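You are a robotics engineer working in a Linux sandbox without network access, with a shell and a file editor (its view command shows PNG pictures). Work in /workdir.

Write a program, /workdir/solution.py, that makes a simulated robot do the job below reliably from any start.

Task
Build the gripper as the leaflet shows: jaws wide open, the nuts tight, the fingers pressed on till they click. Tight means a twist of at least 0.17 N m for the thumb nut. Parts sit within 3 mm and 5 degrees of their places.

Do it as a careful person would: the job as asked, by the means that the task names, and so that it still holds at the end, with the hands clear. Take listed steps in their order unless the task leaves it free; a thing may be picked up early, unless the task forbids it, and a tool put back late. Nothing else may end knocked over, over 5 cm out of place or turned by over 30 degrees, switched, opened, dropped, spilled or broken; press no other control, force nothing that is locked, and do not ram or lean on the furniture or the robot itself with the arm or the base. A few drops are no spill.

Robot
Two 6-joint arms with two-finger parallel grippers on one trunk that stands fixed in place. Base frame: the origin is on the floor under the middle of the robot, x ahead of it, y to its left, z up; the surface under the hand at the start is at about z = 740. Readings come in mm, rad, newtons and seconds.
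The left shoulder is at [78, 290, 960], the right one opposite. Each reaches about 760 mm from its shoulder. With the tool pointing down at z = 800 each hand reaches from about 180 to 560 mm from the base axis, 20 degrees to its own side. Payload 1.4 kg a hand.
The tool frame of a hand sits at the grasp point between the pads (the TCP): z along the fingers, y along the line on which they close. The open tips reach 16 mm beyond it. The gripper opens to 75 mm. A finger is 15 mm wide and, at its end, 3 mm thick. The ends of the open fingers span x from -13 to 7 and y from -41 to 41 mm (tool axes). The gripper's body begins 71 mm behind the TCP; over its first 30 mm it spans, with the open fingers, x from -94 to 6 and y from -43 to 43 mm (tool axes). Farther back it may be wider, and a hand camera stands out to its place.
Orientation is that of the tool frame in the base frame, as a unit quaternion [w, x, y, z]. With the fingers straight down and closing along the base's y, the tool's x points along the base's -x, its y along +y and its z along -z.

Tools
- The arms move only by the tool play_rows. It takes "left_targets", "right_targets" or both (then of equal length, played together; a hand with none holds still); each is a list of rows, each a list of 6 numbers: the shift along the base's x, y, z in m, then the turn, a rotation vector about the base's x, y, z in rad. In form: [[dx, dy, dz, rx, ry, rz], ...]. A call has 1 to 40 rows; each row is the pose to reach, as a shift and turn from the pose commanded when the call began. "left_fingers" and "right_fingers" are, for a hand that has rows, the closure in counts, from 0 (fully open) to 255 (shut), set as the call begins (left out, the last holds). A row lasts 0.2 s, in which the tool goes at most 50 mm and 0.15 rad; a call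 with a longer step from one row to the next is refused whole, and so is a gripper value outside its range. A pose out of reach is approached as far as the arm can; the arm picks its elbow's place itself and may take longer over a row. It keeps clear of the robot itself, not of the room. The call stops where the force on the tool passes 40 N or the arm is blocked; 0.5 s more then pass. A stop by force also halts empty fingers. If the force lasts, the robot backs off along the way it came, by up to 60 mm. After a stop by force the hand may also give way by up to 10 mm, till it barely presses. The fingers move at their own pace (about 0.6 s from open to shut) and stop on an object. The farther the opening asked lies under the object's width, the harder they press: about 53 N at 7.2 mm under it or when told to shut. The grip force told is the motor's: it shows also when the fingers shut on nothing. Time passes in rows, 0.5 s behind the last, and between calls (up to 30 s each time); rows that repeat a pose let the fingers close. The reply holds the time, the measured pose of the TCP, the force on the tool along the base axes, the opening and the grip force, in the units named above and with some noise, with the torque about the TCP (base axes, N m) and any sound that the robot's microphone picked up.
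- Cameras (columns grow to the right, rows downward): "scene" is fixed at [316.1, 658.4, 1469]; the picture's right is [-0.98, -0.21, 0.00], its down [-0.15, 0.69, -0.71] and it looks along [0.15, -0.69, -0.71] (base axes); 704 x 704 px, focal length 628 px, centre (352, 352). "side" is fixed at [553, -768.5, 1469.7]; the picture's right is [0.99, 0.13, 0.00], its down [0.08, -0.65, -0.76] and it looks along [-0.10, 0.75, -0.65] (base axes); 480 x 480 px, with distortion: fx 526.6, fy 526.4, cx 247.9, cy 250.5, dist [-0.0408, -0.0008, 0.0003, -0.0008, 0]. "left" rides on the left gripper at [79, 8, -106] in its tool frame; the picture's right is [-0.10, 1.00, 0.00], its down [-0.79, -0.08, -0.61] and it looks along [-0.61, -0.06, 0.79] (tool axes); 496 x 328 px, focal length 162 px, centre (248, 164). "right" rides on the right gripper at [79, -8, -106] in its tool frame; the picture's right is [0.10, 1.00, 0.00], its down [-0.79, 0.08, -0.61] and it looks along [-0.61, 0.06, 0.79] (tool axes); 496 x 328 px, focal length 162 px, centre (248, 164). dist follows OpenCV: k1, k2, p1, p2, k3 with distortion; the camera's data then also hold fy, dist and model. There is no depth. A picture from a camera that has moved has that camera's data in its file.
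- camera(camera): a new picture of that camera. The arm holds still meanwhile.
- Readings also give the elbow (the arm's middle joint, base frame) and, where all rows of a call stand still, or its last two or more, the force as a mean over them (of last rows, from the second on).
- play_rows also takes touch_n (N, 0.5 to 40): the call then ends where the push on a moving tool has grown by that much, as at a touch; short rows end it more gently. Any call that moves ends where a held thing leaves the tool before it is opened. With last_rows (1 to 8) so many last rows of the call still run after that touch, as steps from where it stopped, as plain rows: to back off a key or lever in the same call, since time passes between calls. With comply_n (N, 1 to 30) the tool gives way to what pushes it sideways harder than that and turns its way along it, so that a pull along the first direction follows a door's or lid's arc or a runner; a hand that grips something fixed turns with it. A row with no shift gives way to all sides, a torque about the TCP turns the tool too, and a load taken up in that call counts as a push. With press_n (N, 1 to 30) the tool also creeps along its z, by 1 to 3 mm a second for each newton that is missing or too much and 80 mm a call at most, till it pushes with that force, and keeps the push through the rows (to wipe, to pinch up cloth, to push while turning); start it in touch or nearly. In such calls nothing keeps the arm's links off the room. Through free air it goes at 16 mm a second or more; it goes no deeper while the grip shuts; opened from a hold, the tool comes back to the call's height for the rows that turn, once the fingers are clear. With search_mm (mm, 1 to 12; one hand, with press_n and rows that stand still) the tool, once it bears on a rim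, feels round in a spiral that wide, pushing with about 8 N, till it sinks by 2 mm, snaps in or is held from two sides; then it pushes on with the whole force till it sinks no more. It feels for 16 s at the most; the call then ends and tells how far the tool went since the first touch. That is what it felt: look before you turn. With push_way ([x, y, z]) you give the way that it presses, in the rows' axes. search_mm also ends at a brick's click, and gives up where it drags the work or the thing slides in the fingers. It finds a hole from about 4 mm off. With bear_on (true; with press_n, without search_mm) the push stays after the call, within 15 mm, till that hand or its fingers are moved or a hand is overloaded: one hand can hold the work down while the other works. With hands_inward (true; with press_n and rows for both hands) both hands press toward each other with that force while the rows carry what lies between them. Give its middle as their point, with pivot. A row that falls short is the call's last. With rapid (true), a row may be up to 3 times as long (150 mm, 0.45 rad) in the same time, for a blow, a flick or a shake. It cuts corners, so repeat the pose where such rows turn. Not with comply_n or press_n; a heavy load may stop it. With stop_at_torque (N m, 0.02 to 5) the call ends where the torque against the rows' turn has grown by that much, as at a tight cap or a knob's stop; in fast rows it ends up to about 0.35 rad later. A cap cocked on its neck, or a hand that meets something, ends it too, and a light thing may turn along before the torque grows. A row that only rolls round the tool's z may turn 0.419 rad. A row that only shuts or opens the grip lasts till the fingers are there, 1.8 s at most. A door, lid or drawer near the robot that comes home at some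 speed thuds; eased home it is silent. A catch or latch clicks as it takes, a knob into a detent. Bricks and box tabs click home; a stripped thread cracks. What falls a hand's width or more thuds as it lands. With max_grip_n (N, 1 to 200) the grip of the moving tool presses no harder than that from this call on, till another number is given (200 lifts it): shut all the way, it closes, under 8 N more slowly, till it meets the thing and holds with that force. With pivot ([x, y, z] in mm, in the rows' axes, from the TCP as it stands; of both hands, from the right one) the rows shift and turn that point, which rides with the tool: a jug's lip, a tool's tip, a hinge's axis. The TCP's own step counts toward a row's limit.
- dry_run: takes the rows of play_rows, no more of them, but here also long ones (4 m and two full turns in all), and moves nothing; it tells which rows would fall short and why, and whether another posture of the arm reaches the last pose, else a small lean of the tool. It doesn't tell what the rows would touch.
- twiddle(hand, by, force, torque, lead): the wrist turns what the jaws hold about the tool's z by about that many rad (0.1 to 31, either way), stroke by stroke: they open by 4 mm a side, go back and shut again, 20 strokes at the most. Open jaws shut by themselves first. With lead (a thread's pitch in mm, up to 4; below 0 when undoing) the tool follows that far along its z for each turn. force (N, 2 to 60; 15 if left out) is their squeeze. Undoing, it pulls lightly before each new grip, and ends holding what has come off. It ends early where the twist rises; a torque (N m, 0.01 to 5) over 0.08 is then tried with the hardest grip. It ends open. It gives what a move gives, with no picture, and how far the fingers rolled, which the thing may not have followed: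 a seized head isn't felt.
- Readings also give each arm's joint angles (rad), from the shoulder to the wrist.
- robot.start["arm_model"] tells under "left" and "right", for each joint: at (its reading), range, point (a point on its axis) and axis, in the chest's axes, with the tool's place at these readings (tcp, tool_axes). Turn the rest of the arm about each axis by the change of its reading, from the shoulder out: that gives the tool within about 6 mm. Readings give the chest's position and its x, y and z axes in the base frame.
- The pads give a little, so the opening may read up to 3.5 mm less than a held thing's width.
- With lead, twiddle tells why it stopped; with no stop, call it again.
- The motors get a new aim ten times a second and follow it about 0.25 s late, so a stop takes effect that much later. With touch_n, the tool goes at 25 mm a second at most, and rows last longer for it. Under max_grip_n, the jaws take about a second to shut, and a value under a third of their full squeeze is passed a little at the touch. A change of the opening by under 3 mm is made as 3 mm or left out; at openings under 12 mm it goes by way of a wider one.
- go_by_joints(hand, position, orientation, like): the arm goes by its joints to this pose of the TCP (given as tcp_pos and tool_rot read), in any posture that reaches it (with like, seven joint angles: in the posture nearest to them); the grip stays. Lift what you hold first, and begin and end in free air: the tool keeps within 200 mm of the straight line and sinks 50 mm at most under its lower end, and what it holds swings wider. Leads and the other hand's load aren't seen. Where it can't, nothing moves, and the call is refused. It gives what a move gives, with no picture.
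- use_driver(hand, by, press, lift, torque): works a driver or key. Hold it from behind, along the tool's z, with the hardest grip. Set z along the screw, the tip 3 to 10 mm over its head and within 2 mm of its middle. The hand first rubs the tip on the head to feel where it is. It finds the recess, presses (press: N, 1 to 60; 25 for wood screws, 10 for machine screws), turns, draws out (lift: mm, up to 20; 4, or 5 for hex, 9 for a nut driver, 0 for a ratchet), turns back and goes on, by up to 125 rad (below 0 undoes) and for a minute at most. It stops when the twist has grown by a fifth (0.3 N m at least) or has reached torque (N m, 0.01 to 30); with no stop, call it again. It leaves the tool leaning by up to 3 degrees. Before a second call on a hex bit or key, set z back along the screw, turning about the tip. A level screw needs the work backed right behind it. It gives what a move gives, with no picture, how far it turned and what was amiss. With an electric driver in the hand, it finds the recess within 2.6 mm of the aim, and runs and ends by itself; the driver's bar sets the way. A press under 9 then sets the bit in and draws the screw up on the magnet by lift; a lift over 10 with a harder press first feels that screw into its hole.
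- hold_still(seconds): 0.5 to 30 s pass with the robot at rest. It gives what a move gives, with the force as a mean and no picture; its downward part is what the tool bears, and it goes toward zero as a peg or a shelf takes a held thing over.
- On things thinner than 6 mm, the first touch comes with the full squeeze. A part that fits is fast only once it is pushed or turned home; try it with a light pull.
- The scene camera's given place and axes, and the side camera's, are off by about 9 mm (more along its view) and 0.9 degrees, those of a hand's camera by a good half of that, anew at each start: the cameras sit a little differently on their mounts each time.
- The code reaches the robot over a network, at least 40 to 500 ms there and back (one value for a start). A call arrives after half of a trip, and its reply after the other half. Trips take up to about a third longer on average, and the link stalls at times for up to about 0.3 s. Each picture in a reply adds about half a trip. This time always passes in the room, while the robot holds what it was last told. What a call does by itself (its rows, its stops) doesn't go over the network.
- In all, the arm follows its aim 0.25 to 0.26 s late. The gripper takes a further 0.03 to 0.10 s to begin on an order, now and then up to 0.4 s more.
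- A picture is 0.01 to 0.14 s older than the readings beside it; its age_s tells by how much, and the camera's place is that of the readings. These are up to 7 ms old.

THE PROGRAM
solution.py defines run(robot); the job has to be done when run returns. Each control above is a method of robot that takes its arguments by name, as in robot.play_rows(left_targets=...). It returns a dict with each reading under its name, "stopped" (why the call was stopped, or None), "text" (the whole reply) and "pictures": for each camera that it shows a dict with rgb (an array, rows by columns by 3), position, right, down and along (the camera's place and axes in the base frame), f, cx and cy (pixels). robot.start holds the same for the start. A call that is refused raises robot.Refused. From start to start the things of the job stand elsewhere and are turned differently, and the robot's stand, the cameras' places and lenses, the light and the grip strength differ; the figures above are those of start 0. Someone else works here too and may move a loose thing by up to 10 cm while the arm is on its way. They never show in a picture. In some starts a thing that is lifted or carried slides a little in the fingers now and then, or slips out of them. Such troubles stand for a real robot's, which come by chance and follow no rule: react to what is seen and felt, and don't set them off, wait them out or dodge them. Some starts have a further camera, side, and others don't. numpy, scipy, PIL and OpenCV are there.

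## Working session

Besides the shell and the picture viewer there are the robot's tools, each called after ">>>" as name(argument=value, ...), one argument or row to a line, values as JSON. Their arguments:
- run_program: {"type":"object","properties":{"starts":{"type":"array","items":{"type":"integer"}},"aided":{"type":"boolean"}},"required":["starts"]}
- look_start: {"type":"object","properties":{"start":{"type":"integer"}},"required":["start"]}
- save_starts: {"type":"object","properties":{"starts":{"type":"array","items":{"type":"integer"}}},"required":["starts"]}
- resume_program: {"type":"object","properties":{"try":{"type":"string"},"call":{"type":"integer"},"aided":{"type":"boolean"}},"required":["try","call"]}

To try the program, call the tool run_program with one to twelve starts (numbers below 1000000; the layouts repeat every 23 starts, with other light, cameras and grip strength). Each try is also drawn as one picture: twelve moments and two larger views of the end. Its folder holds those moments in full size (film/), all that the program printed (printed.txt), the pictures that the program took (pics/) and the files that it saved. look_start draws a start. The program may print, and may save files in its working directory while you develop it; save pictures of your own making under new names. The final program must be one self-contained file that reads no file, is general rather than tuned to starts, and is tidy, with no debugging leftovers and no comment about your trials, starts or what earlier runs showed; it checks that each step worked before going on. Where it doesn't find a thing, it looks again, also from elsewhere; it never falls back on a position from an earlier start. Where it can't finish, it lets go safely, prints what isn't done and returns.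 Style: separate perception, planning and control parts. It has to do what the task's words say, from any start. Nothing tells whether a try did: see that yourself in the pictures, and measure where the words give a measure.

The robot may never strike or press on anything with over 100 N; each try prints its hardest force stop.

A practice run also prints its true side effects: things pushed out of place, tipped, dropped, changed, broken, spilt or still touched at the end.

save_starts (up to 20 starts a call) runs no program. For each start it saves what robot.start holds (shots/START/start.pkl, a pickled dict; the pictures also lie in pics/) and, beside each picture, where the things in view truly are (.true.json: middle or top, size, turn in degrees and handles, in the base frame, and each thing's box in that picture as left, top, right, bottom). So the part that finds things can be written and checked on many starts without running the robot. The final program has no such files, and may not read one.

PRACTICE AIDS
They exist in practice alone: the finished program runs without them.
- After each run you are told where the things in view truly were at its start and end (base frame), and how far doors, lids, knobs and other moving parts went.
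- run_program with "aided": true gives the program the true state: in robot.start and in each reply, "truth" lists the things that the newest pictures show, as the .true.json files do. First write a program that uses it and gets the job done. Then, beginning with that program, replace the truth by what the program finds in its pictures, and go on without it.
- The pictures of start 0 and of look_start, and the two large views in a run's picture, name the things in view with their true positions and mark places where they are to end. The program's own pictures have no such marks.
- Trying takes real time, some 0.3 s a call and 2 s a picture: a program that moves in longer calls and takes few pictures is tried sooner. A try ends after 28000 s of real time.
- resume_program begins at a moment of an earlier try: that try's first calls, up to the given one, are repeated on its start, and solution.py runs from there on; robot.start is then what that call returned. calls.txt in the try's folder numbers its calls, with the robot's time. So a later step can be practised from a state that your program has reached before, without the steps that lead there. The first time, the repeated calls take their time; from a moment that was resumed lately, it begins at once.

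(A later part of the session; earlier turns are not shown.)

```bash
cd /workdir; cat src/10_geometry.py src/20_shape.py src/30_parts.py
```

```text
import itertools
import math

import cv2
import numpy as np
from scipy.linalg import block_diag
from scipy.spatial.transform import Rotation

# ======================================================================================
# Geometry: poses are 4x4 matrices, lengths are in mm, angles in rad.
# ======================================================================================

TABLE_Z = 740.0
UP = np.array([0.0, 0.0, 1.0])
DEG = math.pi / 180
norm = np.linalg.norm


def rot_x(a):
    c, s = math.cos(a), math.sin(a)
    return np.array([[1, 0, 0], [0, c, -s], [0, s, c]])


def rot_y(a):
    c, s = math.cos(a), math.sin(a)
    return np.array([[c, 0, s], [0, 1, 0], [-s, 0, c]])


def rot_z(a):
    c, s = math.cos(a), math.sin(a)
    return np.array([[c, -s, 0], [s, c, 0], [0, 0, 1]])


def rot_exp(vector):
    return cv2.Rodrigues(np.asarray(vector, float))[0]


def rot_log(matrix):
    return Rotation.from_matrix(matrix).as_rotvec()


def pose(position=(0, 0, 0), rotation=None):
    result = np.eye(4)
    result[:3, 3] = position
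    if rotation is not None:
        result[:3, :3] = rotation
    return result


def inverse(frame):
    return pose(-frame[:3, :3].T @ frame[:3, 3], frame[:3, :3].T)


def apply(frame, points):
    return np.asarray(points, float) @ frame[:3, :3].T + frame[:3, 3]


def shifted(frame, offset):
    return pose(frame[:3, 3] + offset, frame[:3, :3])


def raised(frame, height):
    return shifted(frame, UP * height)


def twist(vector):
    """The pose made of a shift (first three numbers) and a rotation vector."""
    return pose(vector[:3], rot_exp(vector[3:]))


def untwist(frame):
    return np.r_[frame[:3, 3], rot_log(frame[:3, :3])]


def blend(start, end, share):
    turn = rot_log(end[:3, :3] @ start[:3, :3].T)
    return pose(start[:3, 3] + (end[:3, 3] - start[:3, 3]) * share, rot_exp(turn * share) @ start[:3, :3])


def heading(vector):
    return math.atan2(vector[1], vector[0])


def wrap(angle, period=2 * math.pi):
    return (angle + period / 2) % period - period / 2


def gap(first, second):
    """Horizontal distance between two poses."""
    return norm(first[:2, 3] - second[:2, 3])


def ramp(value, low, high):
    return np.clip((value - low) / (high - low), 0, 1)


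# ======================================================================================
# Shapes: unions of prisms and upright cylinders that can be ray-cast and outlined.
# ======================================================================================

MATERIALS = ("table", "steel", "plate", "gripper", "dark", "green", "yellow", "brass", "orange", "purple", "teal")
MATERIAL = {name: index for index, name in enumerate(MATERIALS)}
MAX_PLANES = 8


class Shape:
    def __init__(self, material, spacing=1.5):
        self.material, self.spacing = material, spacing
        self._prisms, self._cylinders, self._edges = [], [], []
        self.solids = []

    def _count(self, length, spacing):
        return max(1, int(length / spacing + 0.377))

    def _add_edge(self, start, end, material):
        length = norm(end - start)
        count = self._count(length, self.spacing)
        for share in (np.arange(count) + 0.5) / count:
            self._edges.append(np.r_[start + (end - start) * share, (end - start) / length, material])

    def _add_circle(self, x, y, radius, z, material):
        count = self._count(2 * math.pi * radius, self.spacing)
        for angle in np.arange(count) * 2 * math.pi / count:
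            c, s = math.cos(angle), math.sin(angle)
            self._edges.append(np.array([x + radius * c, y + radius * s, z, -s, c, 0, material]))

    def loft(self, bottom, top, material=None):
        """The convex solid between two polygons whose corners correspond."""
        material = MATERIAL[material or self.material]
        bottom, top = np.array(bottom, float), np.array(top, float)
        middle, planes = (bottom.mean(0) + top.mean(0)) / 2, []
        faces = [bottom[:3], top[:3]] + [(bottom[i - 1], bottom[i], top[i]) for i in range(len(top))]
        for a, b, c in faces:
            normal = np.cross(b - a, c - a)
            normal *= np.sign(normal @ (a - middle)) / norm(normal)
            planes.append(np.r_[normal, normal @ a])
        for i in range(len(top)):
            for start, end in ((top[i - 1], top[i]), (bottom[i - 1], bottom[i]), (bottom[i], top[i])):
                self._add_edge(start, end, material)
        self._prisms.append((planes + planes[:1] * (MAX_PLANES - len(planes)), material))
        self.solids.append((np.r_[bottom, top], material))
        return self

    def prism(self, polygon, low, high, frame=np.eye(4), material=None):
        """A convex polygon, drawn out along the z axis of `frame`."""
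        return self.loft(*(apply(frame, [(x, y, z) for x, y in polygon]) for z in (low, high)), material)

    def box(self, x0, x1, y0, y1, z0, z1, **options):
        return self.prism([(x0, y0), (x1, y0), (x1, y1), (x0, y1)], z0, z1, **options)

    def cylinder(self, x, y, radius, low, high, material=None):
        material = MATERIAL[material or self.material]
        self._cylinders.append((x, y, radius, low, high, material))
        for z in (low, high):
            self._add_circle(x, y, radius, z, material)
        corners = [(x + radius * math.cos(a), y + radius * math.sin(a), z) for a in np.arange(16) * math.pi / 8 for z in (low, high)]
        self.solids.append((np.array(corners), material))
        return self

    def hole(self, x, y, radius, z):
        """The rim of a bore; it is outlined but hides nothing."""
        self._add_circle(x, y, radius, z, -1)
        return self

    def finish(self):
        self.planes = np.array([p for p, _ in self._prisms]).reshape(-1, MAX_PLANES, 4)
        self.cylinders = np.array(self._cylinders).reshape(-1, 6)
        self.materials = np.array([m for _, m in self._prisms] + [c[5] for c in self._cylinders])
        self.edges, self.corners = np.array(self._edges), np.concatenate([corners for corners, _ in self.solids])
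        self.low, self.high = self.corners.min(0), self.corners.max(0)
        self.middle = (self.low + self.high) / 2
        self.radius = norm(self.corners - self.middle, axis=1).max() + 1
        return self

    def outline(self, eye):
        """Rows of point, direction and material along all edges, with the cylinders' contours as seen from `eye`."""
        rows = [self.edges]
        for x, y, radius, low, high, material in self.cylinders:
            towards = eye[:2] - (x, y)
            spread = math.acos(min(1, radius / max(norm(towards), 1e-6)))
            count = self._count(high - low, self.spacing)
            for angle in (heading(towards) + spread, heading(towards) - spread):
                line = np.tile([x + radius * math.cos(angle), y + radius * math.sin(angle), 0, 0, 0, 1, material], (count, 1))
                line[:, 2] = low + (high - low) * (np.arange(count) + 0.5) / count
                rows.append(line)
        return np.concatenate(rows)

    def cast(self, eye, rays, shrink=0.0):
        """For rays from `eye`: the multiple of each ray at which it first hits, and the material and normal there."""
        depths, normals = [], []
        if len(self.planes):
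            along = (rays @ self.planes[:, :, :3].reshape(-1, 3).T).reshape(len(rays), -1, MAX_PLANES)
            along[np.abs(along) < 1e-9] = 1e-9
            cross = (self.planes[:, :, 3] - shrink - self.planes[:, :, :3] @ eye) / along
            entries = np.where(along < 0, cross, -np.inf)
            enter, leave = entries.max(2), np.where(along > 0, cross, np.inf).min(2)
            depths.append(np.where((enter < leave) & (enter > 0), enter, np.inf))
            normals.append(self.planes[np.arange(len(self.planes)), entries.argmax(2), :3])
        if len(self.cylinders):
            offset, radius = eye[:2] - self.cylinders[:, :2], self.cylinders[:, 2] - shrink
            a = (rays[:, :2] ** 2).sum(1)[:, None] + 1e-12
            b = rays[:, :2] @ offset.T
            square = b * b - a * ((offset ** 2).sum(1) - radius ** 2)
            root = np.sqrt(np.maximum(square, 0))
            caps = (self.cylinders[:, 3:5] + (shrink, -shrink) - eye[2]) / (rays[:, 2, None, None] + 1e-12)
            wall = (-b - root) / a
            enter, leave = np.maximum(wall, caps.min(2)), np.minimum((-b + root) / a, caps.max(2))
            depths.append(np.where((square > 0) & (enter < leave) & (enter > 0), enter, np.inf))
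            normal = np.zeros(enter.shape + (3,))
            normal[..., :2] = (offset + wall[..., None] * rays[:, None, :2]) / radius[:, None]
            normal[enter > wall] = UP
            normals.append(normal)
        depths, normals = np.concatenate(depths, 1), np.concatenate(normals, 1)
        rows, first = np.arange(len(rays)), depths.argmin(1)
        return depths[rows, first], self.materials[first], normals[rows, first]


def cast_rays(bodies, eye, rays, shrink=0.0):
    """Ray-cast a list of (shape, pose): depth, material, normal and index of the body hit (-1 for none)."""
    depth, material = np.full(len(rays), np.inf), np.zeros(len(rays), int)
    normal, owner = np.zeros((len(rays), 3)), np.full(len(rays), -1)
    units = rays / norm(rays, axis=1)[:, None]
    for index, (shape, frame) in enumerate(bodies):
        centre = apply(frame, shape.middle) - eye
        near = np.flatnonzero(centre @ centre - np.maximum(units @ centre, 0) ** 2 < shape.radius ** 2)
        if not len(near):
            continue
        hit, kind, facing = shape.cast(apply(inverse(frame), eye), rays[near] @ frame[:3, :3], shrink)
        closer = hit < depth[near]
        rows = near[closer]
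        depth[rows], material[rows], owner[rows] = hit[closer], kind[closer], index
        normal[rows] = facing[closer] @ frame[:3, :3].T
    return depth, material, normal, owner


# ======================================================================================
# The kit and the hand. A part's frame lies in the middle of its underside as assembled.
# ======================================================================================

DECK = 12.0
STUDS = [(-27.0, -46.25), (27.0, -46.25), (27.0, 46.25), (-27.0, 46.25)]
HALF_TURN = pose(rotation=rot_z(math.pi))
TOOTH_PITCH = 2.5 * math.pi


def make_palm():
    shape = Shape("dark", 2.0).box(-88, 88, -62, 62, 0, DECK, material="plate")
    shape.cylinder(0, 0, 4, DECK, DECK + 13.5, "steel")
    for frame in (np.eye(4), HALF_TURN):
        shape.box(24, 80, -12, 12, DECK, DECK + 4, frame=frame)
        shape.box(65.8, 72, 16.25, 35.75, DECK, DECK + 7.1, frame=frame)
        shape.box(46, 54, 38.1, 60, DECK, DECK + 12, frame=frame)
        shape.box(-54, -46, 38.1, 60, DECK, DECK + 12, frame=frame)
    for x, y in STUDS:
        shape.cylinder(x, y, 5, DECK, DECK + 12, "steel").cylinder(x, y, 3, DECK + 12, 39.7, "steel")
    return shape.finish()


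def make_pinion():
    shape = Shape("yellow").cylinder(0, 0, 12, 0, 12).hole(0, 0, 4.1, 12)
    tooth = [(11.7, -2.1), (15, -1.9), (17.5, -0.6), (17.5, 0.6), (15, 1.9), (11.7, 2.1)]
    for i in range(12):
        shape.prism(tooth, 0, 12, pose(rotation=rot_z(i * 30 * DEG)))
    return shape.finish()


def make_rack():
    shape = Shape("orange", 2.0).box(-56, 56, -12, 6.5, 0, 12)
    shape.box(-55, -37, -4.8, 4.8, 12, 20).box(-51.8, -40.2, -4.8, 4.8, 20, 34.8)
    for x in -34.2 + TOOTH_PITCH * np.arange(12):
        shape.prism([(x - 3.3, 6.5), (x + 3.3, 6.5), (x + 0.8, 12), (x - 0.8, 12)], 0, 12)
    return shape.finish()


def make_finger():
    shape = Shape("teal").box(-10, 10, -21, -4.1, 0, 19).box(-5.8, 5.8, 4, 20, 38.2, 61)
    upright = pose(rotation=np.array([[0, 0, 1], [1, 0, 0], [0, 1, 0]]))
    return shape.prism([(-4.1, 0), (21, 0), (21, 38.2), (2.9, 38.2), (-4.1, 19)], -10, 10, upright).finish()


def make_jaw(side):
    """One finger of the robot's hand; its gripping face is the plane y = 0."""
    shape = Shape("gripper", 2.5)
    levels = [(15.6, -3.5, 2.7), (4, -14.8, 5), (-8.8, -23, 6.85), (-49.4, -50.7, 23.65), (-62.4, -60, 23.8)]
    rings = [[(6, 0, z), (6, side * thick, z), (back, side * thick, z), (back, 0, z)] for z, back, thick in levels]
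    for lower, upper in zip(rings, rings[1:]):
        shape.loft(lower, upper)
    return shape.finish()


PALM = make_palm()
PALM_SURROUND = Shape("steel", 50).box(-96, 96, -70, 70, 0, 30).finish()
STAND = Shape("steel", 3).box(-42, -34, -46, 46, 0, 9).box(34, 42, -46, 46, 0, 9).box(-34, 34, -5, 5, 0, 4).finish()
SHAPES = {
    "palm": PALM,
    "wheel": Shape("green", 1.2).cylinder(0, 0, 10, 0.6, 11.3).hole(0, 0, 5.2, 11.3).finish(),
    "pinion": make_pinion(),
    "rack": make_rack(),
    "keeper": Shape("purple", 2.0).box(-54, 54, -15.5, 15.5, 0, 6).hole(27, 0, 3.1, 6).hole(-27, 0, 3.1, 6).finish(),
    "nut": Shape("brass", 1.2).cylinder(0, 0, 12, 4.5, 13.9).cylinder(0, 0, 6.8, 0, 4.5).hole(0, 0, 3.1, 13.9).finish(),
    "finger": make_finger(),
    "pad": Shape("dark").box(-10, 10, -12, 12, 0, 27.5).finish(),
}
STAND_HEIGHT, STAND_OFFSET = 9.0, 30.5


def rest(kind, rotation, lift=0.0):
    """The pose of a part that lies on the table with its middle over the origin."""
    corners = SHAPES[kind].corners @ rotation.T
    middle = rotation @ SHAPES[kind].middle
    return pose((-middle[0], -middle[1], TABLE_Z + lift - min(0, corners[:, 2].min())), rotation)


UPRIGHT, ON_FRONT, ON_BACK = np.eye(3), rot_x(-math.pi / 2), rot_x(math.pi / 2)
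ON_LEFT, ON_RIGHT, UPSIDE_DOWN = rot_y(-math.pi / 2), rot_y(math.pi / 2), rot_x(math.pi)
FULL, HALF = 2 * math.pi, math.pi

# The ways in which each part can lie, upright first, each with the turn about the vertical after which it looks the same (0: round).
RESTS = {
    "palm": [(rest("palm", UPRIGHT), HALF)],
    "wheel": [(rest("wheel", UPRIGHT), 0), (rest("wheel", ON_BACK), HALF)],
    "pinion": [(rest("pinion", UPRIGHT), 30 * DEG)],
    "rack": [(rest("rack", way), FULL) for way in (UPRIGHT, ON_BACK, ON_FRONT)],
    "keeper": [(rest("keeper", UPRIGHT), HALF), (rest("keeper", UPRIGHT, STAND_HEIGHT), HALF)],
    "nut": [(rest("nut", UPRIGHT), 0), (rest("nut", UPSIDE_DOWN), 0), (rest("nut", ON_BACK), FULL)],
    "finger": [(rest("finger", way), FULL) for way in (UPRIGHT, ON_LEFT, ON_RIGHT, ON_FRONT)],
    "pad": [(rest("pad", way), HALF) for way in (UPRIGHT, ON_LEFT, ON_BACK)],
}
# The rests in which the kit is laid out, where that is not upright on the table.
USUAL_RESTS = {"keeper": (1,), "finger": (1, 2)}

# The leaflet's steps in their order, and the places of the parts: in the palm's frame, or in that of the part that bears them.
COUNTS = {"wheel": 4, "pinion": 1, "rack": 2, "keeper": 2, "nut": 4, "finger": 2, "pad": 2}
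RACK_STOP = 9.8
RACK_PLACE = pose((RACK_STOP - 1.3, 24.5, DECK), HALF_TURN[:3, :3])
PLACES = {
    "wheel": [pose((x, y, DECK)) for x, y in STUDS],
    "pinion": [pose((0, 0, DECK), rot_z(2 * DEG))],
    "rack": [RACK_PLACE, HALF_TURN @ RACK_PLACE],
    "keeper": [pose((0, y, 24.7)) for _, y in STUDS[::2]],
    "nut": [pose((x, y, 30.7)) for x, y in STUDS],
}
BEARERS = {"finger": ("rack", pose((-46, 12.5, 20))), "pad": ("finger", pose((0, 12, 38.2)))}


def turns(count):
    return [pose(rotation=rot_z(2 * math.pi * i / count)) for i in range(count)]


# The turns in a part's own frame after which it is the same part.
SYMMETRIES = {kind: turns(count) for kind, count in dict(palm=2, wheel=24, pinion=12, rack=1, keeper=2, nut=24, finger=1, pad=2).items()}

JAWS = {side: make_jaw(side) for side in (1, -1)}
SLIDES = {side: Shape("gripper", 2.5).box(-30, 6, *sorted((23.8 * side, -34.8 * side)), -69.7, -63.1).finish() for side in (1, -1)}
HAND_BODY = Shape("steel").box(-94, -2, -60, 60, -125, -72).finish()


def hand_bodies(side, opening, tool=np.eye(4)):
    """The parts of a hand that its own camera sees; `side` is 1 for the left hand and -1 for the right."""
    jaws = [(JAWS[s], tool @ pose((0, s * opening / 2, 0))) for s in (1, -1)]
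    return jaws + [(SLIDES[side], tool @ pose((0, side * opening / 2, 0))), (HAND_BODY, tool)]
```

```bash
cd /workdir; cat src/35_kinematics.py src/40_vision.py src/45_detect.py
```

```text
# ======================================================================================
# Kinematics of one arm. `side` is 1 for the left arm and -1 for the right one.
# ======================================================================================

SIDES = {"left": 1, "right": -1}
UPPER_ARM, FOREARM, ELBOW_OFFSET, WRIST = 264.0, 245.0, 60.0, 74.0
TOOL_OFFSET = np.array([44.0, 0.0, 166.3])
JOINT_LOW = np.array([-2.5, -1.53, 0.035, -1.535, -1.53, -2.059])
JOINT_HIGH = np.array([2.5, 2.05, 3.05, 1.535, 1.53, 2.059])
TOOL_DOWN = np.diag([-1.0, 1.0, -1.0])


def shoulder(side):
    return np.array([60.0, 300.0 * side, 960.0])


def forward(side, joints):
    """The tool's pose at six joint angles."""
    swing, lift, elbow, pitch, yaw, roll = joints
    wrist = ((20, 0, 0) + rot_y(lift) @ (0, 0, UPPER_ARM) + rot_y(lift + elbow) @ (-ELBOW_OFFSET, 0, FOREARM)
             + rot_y(lift + elbow + pitch) @ (0, 0, WRIST))
    axes = rot_z(swing) @ rot_y(lift + elbow + pitch) @ rot_x(-yaw) @ rot_z(roll)
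    return pose(shoulder(side) + rot_z(swing) @ wrist + axes @ TOOL_OFFSET, axes)


def backward(side, tools):
    """The joint angles for a tool pose or an array of them; not a number where the arm is too short."""
    axes = tools[..., :3, :3]
    wrist = tools[..., :3, 3] - axes @ TOOL_OFFSET - shoulder(side)
    swing = np.arctan2(wrist[..., 1], wrist[..., 0])
    c, s = np.cos(swing)[..., None], np.sin(swing)[..., None]
    ahead, across = c * axes[..., 0, :] + s * axes[..., 1, :], c * axes[..., 1, :] - s * axes[..., 0, :]
    yaw, roll = np.arcsin(np.clip(across[..., 2], -1, 1)), np.arctan2(across[..., 0], across[..., 1])
    slope = np.arctan2(ahead[..., 2], axes[..., 2, 2]) % (2 * math.pi)
    out = np.hypot(wrist[..., 0], wrist[..., 1]) - 20 - WRIST * np.sin(slope)
    up = wrist[..., 2] - WRIST * np.cos(slope)
    forearm = math.hypot(FOREARM, ELBOW_OFFSET)
    cosine = (out ** 2 + up ** 2 - UPPER_ARM ** 2 - forearm ** 2) / (2 * UPPER_ARM * forearm)
    bend = np.arccos(np.where(np.abs(cosine) <= 1, cosine, np.nan))
    lift = np.arctan2(out, up) - np.arctan2(forearm * np.sin(bend), UPPER_ARM + forearm * np.cos(bend))
    elbow = bend + math.atan2(ELBOW_OFFSET, FOREARM)
    return np.stack([swing, lift, elbow, slope - lift - elbow, yaw, roll], -1)


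def leeway(joints):
    """How far the joints are from their nearest limit, the stretched elbow included; negative if out of reach."""
    room = np.minimum(joints - np.maximum(JOINT_LOW, (-9, -9, 0.3, -9, -9, -9)), JOINT_HIGH - joints).min(-1)
    return np.nan_to_num(room, nan=-1.0)


def displacement(start, end):
    """The shift and the turn, both in base axes, that lead from one pose to another."""
    return np.r_[end[:3, 3] - start[:3, 3], rot_log(end[:3, :3] @ start[:3, :3].T)]


def jacobian(side, joints):
    tool = forward(side, joints)
    return np.array([displacement(tool, forward(side, joints + step)) for step in 1e-4 * np.eye(6)]).T / 1e-4


def tool_at(side, position, tilt=0.0, roll=0.0, lean=0.0):
    """A tool pose that points down, tilted away from the shoulder, leant sideways and rolled about its own axis."""
    away = heading(np.asarray(position) - shoulder(side))
    return pose(position, rot_z(away) @ rot_x(lean) @ rot_y(-tilt) @ TOOL_DOWN @ rot_z(roll))


# ======================================================================================
# Perception, part 1: pictures, and fitting a shape's edges to them.
# ======================================================================================

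# For each coloured material: its hue, the hue's tolerance and the least saturation that tells it from table and plate.
HUES = {"green": (115, 28, 0.16), "yellow": (43, 13, 0.22), "brass": (30, 26, 0.22), "orange": (16, 14, 0.22),
        "purple": (278, 28, 0.1), "teal": (172, 22, 0.2)}
# Blur makes things look smaller than they are, by about so many pixels all round.
EDGE_BIAS, EDGE_DOUBT = -0.33, 0.15
TABLE_TINT = np.array([0.93, 1.0, 1.04], np.float32)


def camera_pose(data):
    axes = np.array([data["right"], data["down"], data["along"]], float).T
    return pose(data["position"], Rotation.from_matrix(axes).as_matrix())


class Picture:
    """One image with the pose of its camera and a mask of the pixels that the robot's own hand leaves free."""

    def __init__(self, data, camera):
        self.rgb = data["rgb"].astype(np.float32)
        self.f, self.centre = data["f"], np.array([data["cx"], data["cy"]]) - 0.5
        self.camera = camera
        self.free = np.ones(self.rgb.shape[:2], np.uint8)
        self.hand, self._maps = [], {}
        coarse = self.rgb[::4, ::4].reshape(-1, 3) + 1
        bluish = coarse[(coarse[:, 2] > 1.01 * coarse[:, 0]) & (coarse[:, 0] > 0.7 * coarse[:, 2])
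                        & (coarse[:, 1] > coarse[:, 0]) & (coarse[:, 1] > 40)]
        table = np.median(bluish, axis=0) if len(bluish) > 200 else np.median(coarse) * TABLE_TINT
        self.balance = (TABLE_TINT / table).astype(np.float32)

    def project(self, points):
        local = apply(inverse(self.camera), points)
        return self.centre + self.f * local[..., :2] / np.maximum(local[..., 2:], 1e-3)

    def rays(self, pixels):
        flat = (np.asarray(pixels, float) - self.centre) / self.f
        return np.concatenate([flat, np.ones(flat.shape[:-1] + (1,))], -1) @ self.camera[:3, :3].T

    def on_plane(self, pixels, z):
        rays, eye = self.rays(pixels), self.camera[:3, 3]
        return eye + rays * ((z - eye[2]) / np.minimum(rays[..., 2:], -1e-3))

    def usable(self, pixels, border=3):
        height, width = self.free.shape
        u, v = np.clip(pixels[..., 0], -1, width), np.clip(pixels[..., 1], -1, height)
        inside = (u >= border) & (u < width - 1 - border) & (v >= border) & (v < height - 1 - border)
        return inside & (self.free[np.rint(v * inside).astype(int), np.rint(u * inside).astype(int)] > 0)

    def likeness(self, material):
        """How much each pixel looks like the material, from 0 to 1."""
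        if material not in self._maps:
            if "hsv" not in self._maps:
                self._maps["hsv"] = cv2.cvtColor(cv2.GaussianBlur(self.rgb, (0, 0), 0.5) * self.balance, cv2.COLOR_RGB2HSV)
            hue, saturation, value = cv2.split(self._maps["hsv"])
            if material in HUES:
                middle, width, pale = HUES[material]
                away = np.abs((hue - middle + 180) % 360 - 180)
                found = ramp(away, 1.3 * width, 0.7 * width) * ramp(saturation, pale, 1.9 * pale) * ramp(saturation * value, 0.04, 0.1)
            elif material == "table":
                found = ramp(value, 1.5, 1.3) * ramp(value, 0.3, 0.45) * ramp(saturation, 0.32, 0.22)
            else:
                found = ramp(value, 0.62, 0.36) * ramp(saturation * value, 0.16, 0.09)
            self._maps[material] = found.astype(np.float32)
        return self._maps[material]


def lookup(image, pixels):
    """Bilinear samples of an image at an array of pixels (rows x columns x 2)."""
    return cv2.remap(image, pixels.astype(np.float32), None, cv2.INTER_LINEAR, borderMode=cv2.BORDER_REPLICATE)


class Outline:
    """The visible edge samples of some bodies in a picture. Normals point away from the body's own material."""

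    def __init__(self, picture, bodies, others=(), creases=False):
        eye, rows, index = picture.camera[:3, 3], [], []
        for number, (shape, frame) in enumerate(bodies):
            local = shape.outline(apply(inverse(frame), eye))
            rows.append(np.c_[apply(frame, local[:, :3]), local[:, 3:6] @ frame[:3, :3].T, local[:, 6]])
            index.append(np.c_[np.full(len(local), number), np.arange(len(local))])
        rows, index = np.concatenate(rows), np.concatenate(index)
        scene = list(bodies) + list(others) + picture.hand
        keep = picture.usable(picture.project(rows[:, :3])) & (rows[:, 6] != MATERIAL["steel"])
        rows, index = rows[keep], index[keep]
        keep = cast_rays(scene, eye, rows[:, :3] - eye, 0.15)[0] > 1
        rows, index = rows[keep], index[keep]
        pixels = picture.project(rows[:, :3])
        tangents = picture.project(rows[:, :3] + 0.1 * rows[:, 3:6]) - pixels
        stretch = norm(tangents, axis=1) + 1e-9
        normals = np.c_[tangents[:, 1], -tangents[:, 0]] / stretch[:, None]
        sides = np.concatenate([pixels - 0.9 * normals, pixels + 0.9 * normals])
        _, material, facing, _ = cast_rays(scene, eye, picture.rays(sides))
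        material, facing = material.reshape(2, -1), facing.reshape(2, -1, 3)
        own, rim = rows[:, 6].astype(int), rows[:, 6] < 0
        own[rim] = material[0, rim]
        inside = material == own
        normals[inside[1] & ~inside[0]] *= -1
        beyond = np.where(inside[0], material[1], material[0])
        contour = (inside[0] != inside[1]) & ~((own == MATERIAL["dark"]) & (beyond == MATERIAL["gripper"]))
        crease = inside.all(0) & (rim | ((facing[0] * facing[1]).sum(1) < 0.6)) & (own > MATERIAL["dark"])
        plate = own == MATERIAL["plate"]
        crease |= plate & ~rim & (contour | ((facing[0] * facing[1]).sum(1) < 0.6))
        contour &= ~plate
        keep = contour | (crease & creases)
        self.points, self.pixels, self.normals = rows[keep, :3], pixels[keep], normals[keep]
        self.material, self.contour, self.index = own[keep], contour[keep], index[keep]
        self.weight = np.minimum(1, 10 * stretch[keep])

    def __len__(self):
        return len(self.points)

    def _likeness(self, picture, pixels):
        result = np.zeros(pixels.shape[:2], np.float32)
        for material in np.unique(self.material):
            rows = self.material == material
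            result[rows] = lookup(picture.likeness(MATERIALS[material]), pixels[rows])
        return result

    def shade(self, picture):
        """For each sample: how dark it is on both sides, so that an edge might not show."""
        return lookup(picture.likeness("dark"), self.pixels[:, None] + np.array([-1.5, 1.5])[:, None] * self.normals[:, None]).min(1)

    def best_shifts(self, picture, motion, reach, count):
        """The shifts, at most `reach` pixels, after which the material lies just inside the outline and not outside it.

        `motion` tells how each sample moves with a shift (samples x 2 x 2)."""
        stride = 1.0 if reach < 6 else 1.5
        steps = np.arange(-int(reach / stride), int(reach / stride) + 1) * stride
        shifts = np.stack(np.meshgrid(steps, steps), -1).reshape(-1, 2)
        moved, normals = self.pixels[:, None] + (motion @ shifts.T).transpose(0, 2, 1), self.normals[:, None]
        contrast = self._likeness(picture, moved - 1.5 * normals) - self._likeness(picture, moved + 2 * normals)
        weight = self.weight * self.contour
        score = weight @ contrast / (weight.sum() + 1e-6) - 0.04 * (shifts ** 2).sum(1) / reach ** 2
        around = cv2.dilate(np.float32(score).reshape(len(steps), -1), np.ones((3, 3))).ravel()
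        peaks = np.flatnonzero((np.float32(score) >= around) & (score >= score.max() - 0.3 * abs(score.max())))
        return shifts[peaks[np.argsort(-score[peaks])[:count]]]

    def candidates(self, picture, reach):
        """Up to three edges along each sample's normal: their offsets in pixels and their credibility."""
        offsets = np.arange(-reach - 2, reach + 2.01, 0.5)
        line = self.pixels[:, None] + offsets[None, :, None] * self.normals[:, None]
        along = np.c_[-self.normals[:, 1], self.normals[:, 0]][:, None] * 0.7
        profile = (lookup(picture.rgb, line - along) + lookup(picture.rgb, line) + lookup(picture.rgb, line + along)) / 3
        profile = (profile[:, :-2] + 2 * profile[:, 1:-1] + profile[:, 2:]) / 4
        slope = norm(profile[:, 2:] - profile[:, :-2], axis=2)
        left, middle, right = slope[:, 1:-3], slope[:, 2:-2], slope[:, 3:-1]
        like, chroma = self._likeness(picture, line), np.ptp(profile * picture.balance, axis=2) + 0.01
        inner, outer = like[:, 1:-7], like[:, 7:-1]
        farther = self._likeness(picture, line[:, 7:-1] + 1.5 * self.normals[:, None])
        bare = np.minimum(outer, np.maximum(farther, chroma[:, 6:] / chroma[:, :-6]))
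        plain = (self.material <= MATERIAL["dark"])[:, None]
        level = profile.sum(2) + 15
        darker = ramp(level[:, 6:] / level[:, :-6], 1.15, 1.7) * (0.3 + 0.7 * inner)
        fitting = np.where(plain, darker, ramp(inner - bare, 0.1, 0.6))
        fitting = np.where(self.contour[:, None], fitting, 0.5 * np.maximum(inner, outer))
        # Glare and shade can hide the colours, so from close by any edge counts a little.
        floor = 0.35 if reach <= 3 else 0.1
        score = (floor + (1 - floor) * fitting) * ramp(middle, 5, 16) * ((middle >= left) & (middle > right))
        place = offsets[4:-4] + 0.25 * (left - right) / np.minimum(left - 2 * middle + right, -1e-6)
        order = np.argsort(-score, axis=1)[:, :3]
        return np.take_along_axis(place, order, 1), np.take_along_axis(score, order, 1)


def look_at(picture, shape, frame, others):
    """The share of a body that the picture can show, and how much that share looks like the body's material."""
    corners = apply(frame, shape.corners)
    if apply(inverse(picture.camera), corners)[:, 2].min() < 20:
        return 0.0, 0.0
    eye, pixels = picture.camera[:3, 3], picture.project(corners)
    grid = np.stack(np.meshgrid(*np.linspace(pixels.min(0), pixels.max(0), 24).T), -1).reshape(-1, 2)
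    grid = grid[cast_rays([(shape, frame)], eye, picture.rays(grid), 1.0)[3] == 0]
    seen = picture.usable(grid) & (cast_rays([(shape, frame)] + list(others) + picture.hand, eye, picture.rays(grid))[3] == 0)
    if not seen.any():
        return 0.0, 0.0
    return seen.mean(), lookup(picture.likeness(shape.material), grid[seen][None]).mean()


class Fit:
    """Result of `fit_pose`: the pose, its covariance in its own axes, and the shares of the contour and of the creases that agree."""

    def __init__(self, frame, covariance, agreement=0.0, samples=0, detail=0.0):
        self.pose, self.covariance, self.agreement, self.samples, self.detail = frame, covariance, agreement, samples, detail

    def good(self, agreement=0.6, samples=12):
        return self.agreement >= agreement and self.samples >= samples


def spread(shift, turn):
    """Covariance of a pose from standard deviations in mm and degrees."""
    return np.diag(np.r_[np.ones(3) * shift, np.ones(3) * np.asarray(turn) * DEG] ** 2)


def pixel_jacobian(picture, frame, points):
    """How the pixels of points that ride on `frame` move with a twist in the frame's axes (points x 2 x 6)."""
    to_camera = inverse(picture.camera) @ frame
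    local = apply(inverse(frame), points)
    seen = apply(to_camera, local)
    shift = picture.f / seen[:, 2, None, None] * (to_camera[:2, :3] - (seen[:, :2] / seen[:, 2:])[:, :, None] * to_camera[2, :3])
    return np.concatenate([shift, np.cross(local[:, None], shift)], 2)


def refine_pose(picture, bodies, frame, start, prior, others, reaches):
    for reach in reaches:
        outline = Outline(picture, [(shape, frame @ offset) for shape, offset in bodies], others, creases=reach <= 2)
        if len(outline) < 6:
            return Fit(start, np.linalg.inv(prior)[:6, :6])
        places, scores = outline.candidates(picture, reach)
        jacobian = np.c_[np.einsum("nij,ni->nj", pixel_jacobian(picture, frame, outline.points), outline.normals), outline.contour]
        drift, step, rows = np.r_[untwist(inverse(start) @ frame), -EDGE_BIAS], np.zeros(7), np.arange(len(outline))
        trust = 4.0 / (1 + len(outline) / 350)
        for width in np.r_[np.geomspace(0.7 * reach, 0.45, 7), 0.45]:
            misses = places - (jacobian @ step)[:, None]
            votes = scores / (1 + (misses / width) ** 2) ** 2
            best = votes.argmax(1)
            weight = votes[rows, best] * outline.weight * trust
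            information = prior + jacobian.T @ (jacobian * weight[:, None])
            step = np.linalg.solve(information, jacobian.T @ (weight * places[rows, best]) - prior @ drift)
        frame = frame @ twist(step[:6])
    agrees, contour = ((np.abs(misses) < 0.8) & (scores > 0.25)).any(1), outline.contour
    counts = np.where(agrees, 1, 1 - 0.7 * outline.shade(picture))
    agreement, detail = (agrees[rows].sum() / (counts[rows].sum() + 1e-6) for rows in (contour, ~contour))
    return Fit(frame, np.linalg.inv(information)[:6, :6], agreement, contour.sum(), detail)


def fit_pose(picture, bodies, frame, covariance, others=(), search=0.0, reaches=(4, 2), tries=1):
    """Move `frame`, on which the (shape, pose) `bodies` ride, until their edges lie on the picture's.

    With `search`, the fit starts from the `tries` best places within so many pixels."""
    prior, seeds = np.linalg.inv(block_diag(covariance, EDGE_DOUBT ** 2)), [frame]
    if search:
        outline = Outline(picture, [(shape, frame @ offset) for shape, offset in bodies], others)
        if len(outline) >= 6:
            jacobian = pixel_jacobian(picture, frame, outline.points)[..., :3]
            mean = jacobian.mean(0)
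            gain = covariance[:3, :3] @ mean.T @ np.linalg.inv(mean @ covariance[:3, :3] @ mean.T + 0.25 * np.eye(2))
            seeds = [frame @ pose(gain @ shift) for shift in outline.best_shifts(picture, jacobian @ gain, search, tries)]
    return max((refine_pose(picture, bodies, seed, frame, prior, others, reaches) for seed in seeds), key=lambda fit: fit.agreement)
# ======================================================================================
# Perception, part 2: finding things in a picture without knowing where they are.
# ======================================================================================

WORK_AREA = ((150, 900), (-720, 720))
COARSEST = 2.4  # mm per pixel


def paint(picture, bodies, corner=(0, 0), size=None):
    """An image of the bodies' materials (0 elsewhere), drawn from the lowest solid to the highest."""
    image = np.zeros(picture.free.shape if size is None else size[::-1], np.uint8)
    solids = [(apply(frame, corners), material) for shape, frame in bodies for corners, material in shape.solids
              if apply(inverse(picture.camera) @ frame, corners)[:, 2].max() > 0]
    for corners, material in sorted(solids, key=lambda solid: solid[0][:, 2].max()):
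        pixels = np.clip(picture.project(corners) - corner, -2000, 2000)
        cv2.fillConvexPoly(image, cv2.convexHull(np.rint(16 * pixels).astype(np.int32)), int(material), cv2.LINE_8, 4)
    return image


def grown(mask, pixels):
    return cv2.dilate(mask, cv2.getStructuringElement(cv2.MORPH_ELLIPSE, (2 * pixels + 1,) * 2))


def crop(image, corner, size):
    return cv2.warpAffine(image, np.float32([[1, 0, -corner[0]], [0, 1, -corner[1]]]), tuple(int(n) for n in size), flags=cv2.INTER_NEAREST)


def slide(picture, open_area, bodies, frame, reach):
    """Slide the bodies over the table, by at most `reach` pixels, to where their colours are. Gives score and pose."""
    placed = [(shape, frame @ offset) for shape, offset in bodies]
    pixels = np.concatenate([picture.project(apply(at, shape.corners)) for shape, at in placed])
    corner = np.floor(pixels.min(0)).astype(int)
    size = np.ceil(pixels.max(0)).astype(int) - corner + 1
    if size.max() > 600:
        return -np.inf, frame
    labels = paint(picture, placed, corner, tuple(size))
    window, score = (corner - reach, size + 2 * reach), 0
    for material in np.unique(labels[labels > MATERIAL["steel"]]):
        if material == MATERIAL["plate"]:
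            votes = -0.5 * crop(picture.likeness("dark"), *window)
        else:
            votes = 2 * crop(picture.likeness(MATERIALS[material]), *window) - 1
        score = score + cv2.matchTemplate(votes * crop(open_area, *window), np.float32(labels == material), cv2.TM_CCORR)
    _, best, _, place = cv2.minMaxLoc(score)
    middle = apply(placed[0][1], placed[0][0].middle)
    moved = picture.on_plane(picture.project(middle) + place - reach, middle[2])
    return best, shifted(frame, moved - middle)


def blobs(picture, material, open_area, smallest, largest):
    """Patches of a material on the table, with an area between two bounds in square mm: (place, pixels, radius)."""
    mask = np.uint8(picture.likeness(material) * open_area > 0.5)
    count, labels, stats, centres = cv2.connectedComponentsWithStats(mask)
    found = []
    for index in 1 + np.flatnonzero(stats[1:, cv2.CC_STAT_AREA] >= 12):
        place = picture.on_plane(centres[index], TABLE_Z + 10)
        depth = apply(inverse(picture.camera), place)[2]
        area = stats[index, cv2.CC_STAT_AREA] * (depth / picture.f) ** 2
        if smallest < area < largest and depth < COARSEST * picture.f and all(low < value < high for value, (low, high) in zip(place, WORK_AREA)):
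            found.append((place, stats[index, cv2.CC_STAT_AREA], int(stats[index, 2:4].max() / 2)))
    return sorted(found, key=lambda blob: -blob[1])


def on_table(frame, shift, height, tilt, turn):
    """Covariance, in the frame's own axes, of a thing that lies on the table."""
    axes = np.kron(np.eye(2), frame[:3, :3].T)
    return axes @ spread((shift, shift, height), (tilt, tilt, turn)) @ axes.T


def stands_on_table(picture, bodies):
    """Whether the table, and not the leaflet with its drawings of the same parts, is seen around the bodies."""
    mask = np.uint8(paint(picture, bodies) > 0)
    ring = (grown(mask, 5) > grown(mask, 2)) & (picture.free > 0)
    return ring.any() and np.mean(picture.likeness("table")[ring]) > 0.45


def find_parts(picture, known, kinds):
    """The loose parts that the picture shows besides the `known` bodies: a list of (kind, fit)."""
    found = []
    open_area = np.float32(grown(paint(picture, known + picture.hand), 2) == 0)
    for material in dict.fromkeys(SHAPES[kind].material for kind in kinds):
        tried = []
        while True:
            patches = [blob for blob in blobs(picture, material, open_area, 130, 2600 if material == "dark" else 9000)
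                       if all(norm(blob[0] - place) > 4 for place in tried)]
            if not patches:
                break
            place, pixels, radius = patches[0]
            tried.append(place)
            guesses = []
            for kind in (kind for kind in kinds if SHAPES[kind].material == material):
                for index, (lying, period) in enumerate(RESTS[kind]):
                    turns = np.arange(0, period - 0.01, (15 if period > 1 else 7.5) * DEG) if period else [0]
                    slid = [slide(picture, open_area, [(SHAPES[kind], np.eye(4))], pose((*place[:2], 0), rot_z(turn)) @ lying, radius)
                            for turn in turns]
                    guesses += [(score, kind, index, frame) for score, frame in sorted(slid, key=lambda g: -g[0])[:2]]
            guesses.sort(key=lambda guess: -guess[0])
            fits = []
            for score, kind, index, frame in guesses[:6]:
                if score > max(0.2 * pixels, 0.6 * guesses[0][0]):
                    turn = 8 if RESTS[kind][index][1] else 0.01
                    fit = fit_pose(picture, [(SHAPES[kind], np.eye(4))], frame, on_table(frame, 6, 2.5, 0.7, turn), known, reaches=(4, 3, 2))
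                    usual = index in USUAL_RESTS.get(kind, (0,))
                    fits.append((fit.agreement + 0.3 * score / guesses[0][0] + 0.15 * usual, kind, fit))
            if fits:
                _, kind, fit = max(fits, key=lambda entry: entry[0])
                body = [(SHAPES[kind], fit.pose)]
                if fit.good(0.75 if material == "dark" else 0.55) and look_at(picture, *body[0], ())[0] > 0.7 and stands_on_table(picture, body):
                    found.append((kind, fit))
                    open_area *= grown(paint(picture, body), 2) == 0
    return found


def find_palm(picture, assembly, others=(), near=None):
    """Search for the palm with the parts that are on it, near a pose or anywhere."""
    open_area = np.float32(grown(paint(picture, picture.hand), 2) == 0)
    if near is None:
        places = [place for place, _, _ in blobs(picture, "dark", open_area, 500, 3500)]
        seeds = [pose((*place[:2], TABLE_Z), rot_z(turn * DEG)) @ pose((-52, 0, 0)) for place in places for turn in range(0, 360, 12)]
        reach, doubt = 15, (3, 1)
    else:
        seeds = [raised(near, height) @ pose(rotation=rot_z(turn * DEG)) for turn in range(-42, 43, 6) for height in (-10, 10)]
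        reach, doubt = 130, (12, 3.5)
    guesses = []
    for seed in seeds:
        pixels = int(min(100, reach * picture.f / norm(seed[:3, 3] - picture.camera[:3, 3])))
        guesses.append(slide(picture, open_area, assembly, seed, pixels))
    guesses.sort(key=lambda guess: -guess[0])
    fits = [fit_pose(picture, assembly, frame, on_table(frame, 10, *doubt, 6), others, search=8, reaches=(8, 6, 4, 3, 2)) for _, frame in guesses[:6]]
    return max(fits, key=lambda fit: fit.agreement * (fit.samples > 60), default=Fit(np.eye(4), None))
```

```bash
cd /workdir; cat src/50_world.py
```

```text
# ======================================================================================
# Perception, part 3: what is known of the table, and how far off the arms' readings are.
# ======================================================================================

ARM_ERRORS = np.r_[np.array([15, 15, 15, 40, 40, 40]) / 1000, 3, 3, 3, np.ones(3) * 1.5 * DEG]
ARM_NOISE = np.r_[np.array([1.2, 1.2, 1.2, 2, 2, 2]) / 1000, 0.25, 0.25, 0.25, np.ones(3) * 0.1 * DEG]


def fit_mount(arm):
    """Find the true place of a hand's camera from its view of the hand's own jaws."""
    data = arm.robot.camera(camera=arm.name)["pictures"][arm.name]
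    picture, bodies = Picture(data, arm.mount), hand_bodies(arm.side, arm.opening)
    axes = np.eye(6)
    axes[:3, :3], axes[:3, 3:] = arm.mount[:3, :3], np.cross(np.eye(3), arm.mount[:3, 3])
    prior = axes @ spread((3, 3, 6), 0.35) @ axes.T
    tries = [fit_pose(picture, bodies, pose(arm.mount[:3, 2] * depth), prior, search=16, reaches=(8, 5, 3)) for depth in range(-12, 13, 6)]
    fit = fit_pose(picture, bodies, max(tries, key=lambda fit: fit.agreement).pose, prior, reaches=(3, 3))
    log("mount", arm.name, fit.agreement, untwist(fit.pose) * (1, 1, 1, 57, 57, 57))
    return inverse(fit.pose) @ arm.mount


class Calibration:
    """A Kalman filter over the palm's place on the table (x, y, turn) and the errors of both arms."""

    def __init__(self, arms):
        self.slices = {arm: slice(3 + 12 * i, 15 + 12 * i) for i, arm in enumerate(arms)}
        self.state = np.zeros(3 + 12 * len(arms))
        self.covariance = np.diag(np.r_[np.zeros(3), np.tile(ARM_ERRORS, len(arms))] ** 2)

    def palm(self, state=None):
        x, y, turn = (self.state if state is None else state)[:3]
        return pose((x, y, TABLE_Z), rot_z(turn))

    def move_palm(self, frame):
        """Take the palm to be at about this pose, with no trust in it."""
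        self.state[:3] = *frame[:2, 3], heading(frame[:, 0])
        self.covariance[:3], self.covariance[:, :3] = 0, 0
        self.unsettle(40)

    def unsettle(self, shift):
        """The palm may have been pushed by about so many mm."""
        self.covariance[:3, :3] += np.diag([shift, shift, shift / 80]) ** 2

    def update(self, arm, seen, covariance):
        """Take in the palm's pose in the frame of the arm's camera."""
        def miss(state):
            return untwist(inverse(arm.tool(state[self.slices[arm]]) @ arm.mount @ seen) @ self.palm(state))

        state = self.state
        for _ in range(2):
            now = miss(state)
            slope = np.array([miss(state + step) - now for step in 1e-4 * np.eye(len(state))]).T / 1e-4
            wobble = slope[:, self.slices[arm]] * ARM_NOISE
            total = slope @ self.covariance @ slope.T + wobble @ wobble.T + 4 * covariance
            gain = self.covariance @ slope.T @ np.linalg.inv(total)
            news = now + slope @ (self.state - state)
            state = self.state - gain @ news
        surprise = news @ np.linalg.solve(total, news)
        if surprise < 40:
            self.state, self.covariance = state, self.covariance - gain @ slope @ self.covariance
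            for each, part in self.slices.items():
                each.errors = state[part]
        return surprise


class Part:
    """A part of the kit. Its pose is in the base frame while it is loose, and in the palm's once it is fitted."""

    def __init__(self, kind, frame):
        self.kind, self.pose, self.shape = kind, frame, SHAPES[kind]
        self.missed, self.fast = False, kind not in ("nut", "finger", "pad")

    def middle(self):
        return apply(self.pose, self.shape.middle)

    def rest(self):
        """The index of the way in which it lies, and the turn of its own frame with which it lies so."""
        def unlike(index, turn):
            lying = RESTS[self.kind][index][0]
            tilt = norm((self.pose @ turn)[2, :3] - lying[2, :3])
            return round(tilt + abs(apply(lying, self.shape.middle)[2] - self.middle()[2]) / 100, 3)

        return min(itertools.product(range(len(RESTS[self.kind])), SYMMETRIES[self.kind]), key=lambda pair: unlike(*pair))

    def lay(self, frame):
        """Take it to lie on the table as near to this pose as it can."""
        self.pose = frame
        index, turn = self.rest()
        lying = RESTS[self.kind][index][0] @ inverse(turn)
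        self.pose = pose((*self.middle()[:2], 0), rot_z(heading((frame @ inverse(lying))[:, 0]))) @ lying
        return self


class World:
    def __init__(self, arms):
        self.calibration = Calibration(arms)
        self.loose, self.fitted, self.stand = [], [], None

    @property
    def palm(self):
        return self.calibration.palm()

    def assembly(self, kinds=tuple(SHAPES)):
        return [(PALM, np.eye(4))] + [(part.shape, part.pose) for part in self.fitted if part.kind in kinds]

    def bodies(self, without=None):
        palm = self.palm
        built = [(PALM, palm)] + [(part.shape, palm @ part.pose) for part in self.fitted if part is not without]
        return (built * (without is None or without.kind != "palm") + [(part.shape, part.pose) for part in self.loose if part is not without]
                + [(STAND, self.stand)] * (self.stand is not None))

    def open_places(self, kind):
        """The places for a kind of part, in the palm's frame, that are still empty."""
        if kind in BEARERS:
            bearer, offset = BEARERS[kind]
            places = [part.pose @ offset for part in self.fitted if part.kind == bearer]
        else:
            places = PLACES[kind]
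        return [place for place in places if all(part.kind != kind or gap(part.pose, place) > 20 for part in self.fitted)]

    def see_palm(self, arm, picture, others=()):
        """The palm's pose as this picture shows it, or None. It also refines the calibration."""
        def hidden_by(frame, firm):
            return list(others) + [(part.shape, frame @ part.pose) for part in self.fitted if part.kind not in firm]

        palm, firm = self.palm, ("wheel", "keeper")
        fit = fit_pose(picture, self.assembly(firm), palm, spread(3, 1), hidden_by(palm, firm), search=10, reaches=(5, 3, 2), tries=2)
        if not fit.good(0.72, 50):
            found = find_palm(picture, self.assembly(), others, near=palm).pose
            fit = max(fit, fit_pose(picture, self.assembly(firm), found, spread(3, 1), hidden_by(found, firm)), key=lambda fit: fit.agreement)
        if not fit.good(0.62, 50):
            return None
        fit = fit_pose(picture, self.assembly(firm[:1]), fit.pose, spread(1.5, 0.7), hidden_by(fit.pose, firm[:1]), reaches=(2, 2))
        seen = inverse(picture.camera) @ fit.pose
        if self.calibration.update(arm, seen, fit.covariance) >= 40:
            self.calibration.move_palm(fit.pose)
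            self.calibration.update(arm, seen, fit.covariance)
        picture.camera, picture.hand = arm.tool() @ arm.mount, hand_bodies(arm.side, arm.opening, arm.tool())
        log("palm", arm.name, round(fit.agreement, 2), fit.samples, untwist(inverse(self.palm) @ picture.camera @ seen) * (1, 1, 1, 57, 57, 57))
        return picture.camera @ seen

    def see_lying(self, picture, part, others):
        """Fit a loose part near its known place; None unless it is there."""
        index, _ = part.rest()
        scale = picture.f / max(apply(inverse(picture.camera), part.middle())[2], 1)
        others = self.bodies(part) + list(others)
        if scale < 1 / COARSEST or look_at(picture, part.shape, part.pose, others)[0] < 0.5:
            return None
        doubt = on_table(part.pose, 10, 5 if part.kind == "keeper" else 2, 0.5, 8 if RESTS[part.kind][index][1] else 0.01)
        fit = fit_pose(picture, [(part.shape, np.eye(4))], part.pose, doubt, others, search=min(24, 22 * scale), reaches=(6, 4, 2), tries=3)
        part.missed = not fit.good(0.6) or look_at(picture, part.shape, fit.pose, others)[1] < 0.3
        if part.missed:
            log("missed", part.kind, part.middle(), fit.agreement, fit.samples, look_at(picture, part.shape, fit.pose, others))
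            return None
        if part.kind == "keeper" and index == 1 and self.stand is not None:
            self.stand = shifted(self.stand, (fit.pose - part.pose)[:3, 3] * (1, 1, 0))
        part.lay(fit.pose)
        return fit

    def see_loose(self, picture, others=()):
        """Bring the loose parts up to date with a picture. Gives the fits of the known parts that it shows."""
        fits = {part: self.see_lying(picture, part, others) for part in self.loose}
        for kinds in ([kind for kind in COUNTS if kind != "pad"], ["pad"]):
            known = [body for body in self.bodies() if not any(part.missed and body[1] is part.pose for part in self.loose)]
            for kind, fit in find_parts(picture, known + [(PALM_SURROUND, self.palm)] + list(others), kinds):
                self.add(Part(kind, fit.pose).lay(fit.pose), fits)
            self.place_stand()
        return fits

    def add(self, new, fits):
        """Take in a part that was found; it replaces one of its kind that cannot be where it was thought to be."""
        kin = [part for part in self.loose if part.kind == new.kind]
        complete = len(kin) + sum(part.kind == new.kind for part in self.fitted) >= COUNTS[new.kind]
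        doubtful = [part for part in kin if part in fits and not fits[part] and (gap(part.pose, new.pose) < 30 or complete and part.missed)]
        log("found", new.kind, new.rest()[0], new.middle(), len(doubtful))
        if doubtful:
            self.loose.remove(min(doubtful, key=lambda part: gap(part.pose, new.pose)))
        self.loose.append(new)

    def place_stand(self):
        """The stand is under the two keepers as long as they lie side by side."""
        keepers = [part for part in self.loose if part.kind == "keeper"]
        if len(keepers) == 2 and abs(gap(keepers[0].pose, keepers[1].pose) - 2 * STAND_OFFSET) < 6:
            across = keepers[1].middle() - keepers[0].middle()
            self.stand = pose((*(keepers[0].middle() + across / 2)[:2], TABLE_Z), rot_z(heading(across) + math.pi / 2))
            for keeper in keepers:
                keeper.pose[2, 3] = TABLE_Z + STAND_HEIGHT

    def see_fitted(self, picture, palm, part, others=(), slack=1.0):
        """Fit a part on the palm near its known place; the fit's pose is in the palm's frame."""
        doubt = {"pinion": spread(0.15 * slack, (0.1, 0.1, 8)), "rack": spread((3, 0.4 * slack, 0.2 * slack), (0.3, 0.2, 0.3)),
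                 "finger": spread((2, 0.7 * slack, 0.7 * slack), slack)}.get(part.kind, spread(0.4 * slack, 0.4 * slack))
        others = [(PALM, palm)] + [(each.shape, palm @ each.pose) for each in self.fitted if each is not part] + list(others)
        fit = fit_pose(picture, [(part.shape, np.eye(4))], palm @ part.pose, doubt, others,
                       search=14 * (part.kind == "rack"), reaches=(4, 3, 2), tries=3)
        fit.share, fit.likeness = look_at(picture, part.shape, fit.pose, others)
        fit.pose = inverse(palm) @ fit.pose
        log("fitted", part.kind, fit.agreement, fit.samples, fit.share, fit.likeness, untwist(inverse(part.pose) @ fit.pose) * (1, 1, 1, 57, 57, 57))
        return fit

    def slide_rack(self, rack, x):
        """A rack's place with the tenon end `x` nearer to its stop than in the middle; what it bears moves along."""
        side = np.sign(rack.pose[1, 3])
        offset = np.array([side * x - rack.pose[0, 3], 0, 0])
        for part in self.fitted:
            if part is rack or part.kind in BEARERS and part.pose[0, 3] * side > 0:
                part.pose = shifted(part.pose, offset)


def travel_of(rack):
    """How far out a rack in the palm's frame is; the jaws are wide open at RACK_STOP."""
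    return rack[0, 3] * np.sign(rack[1, 3])
```

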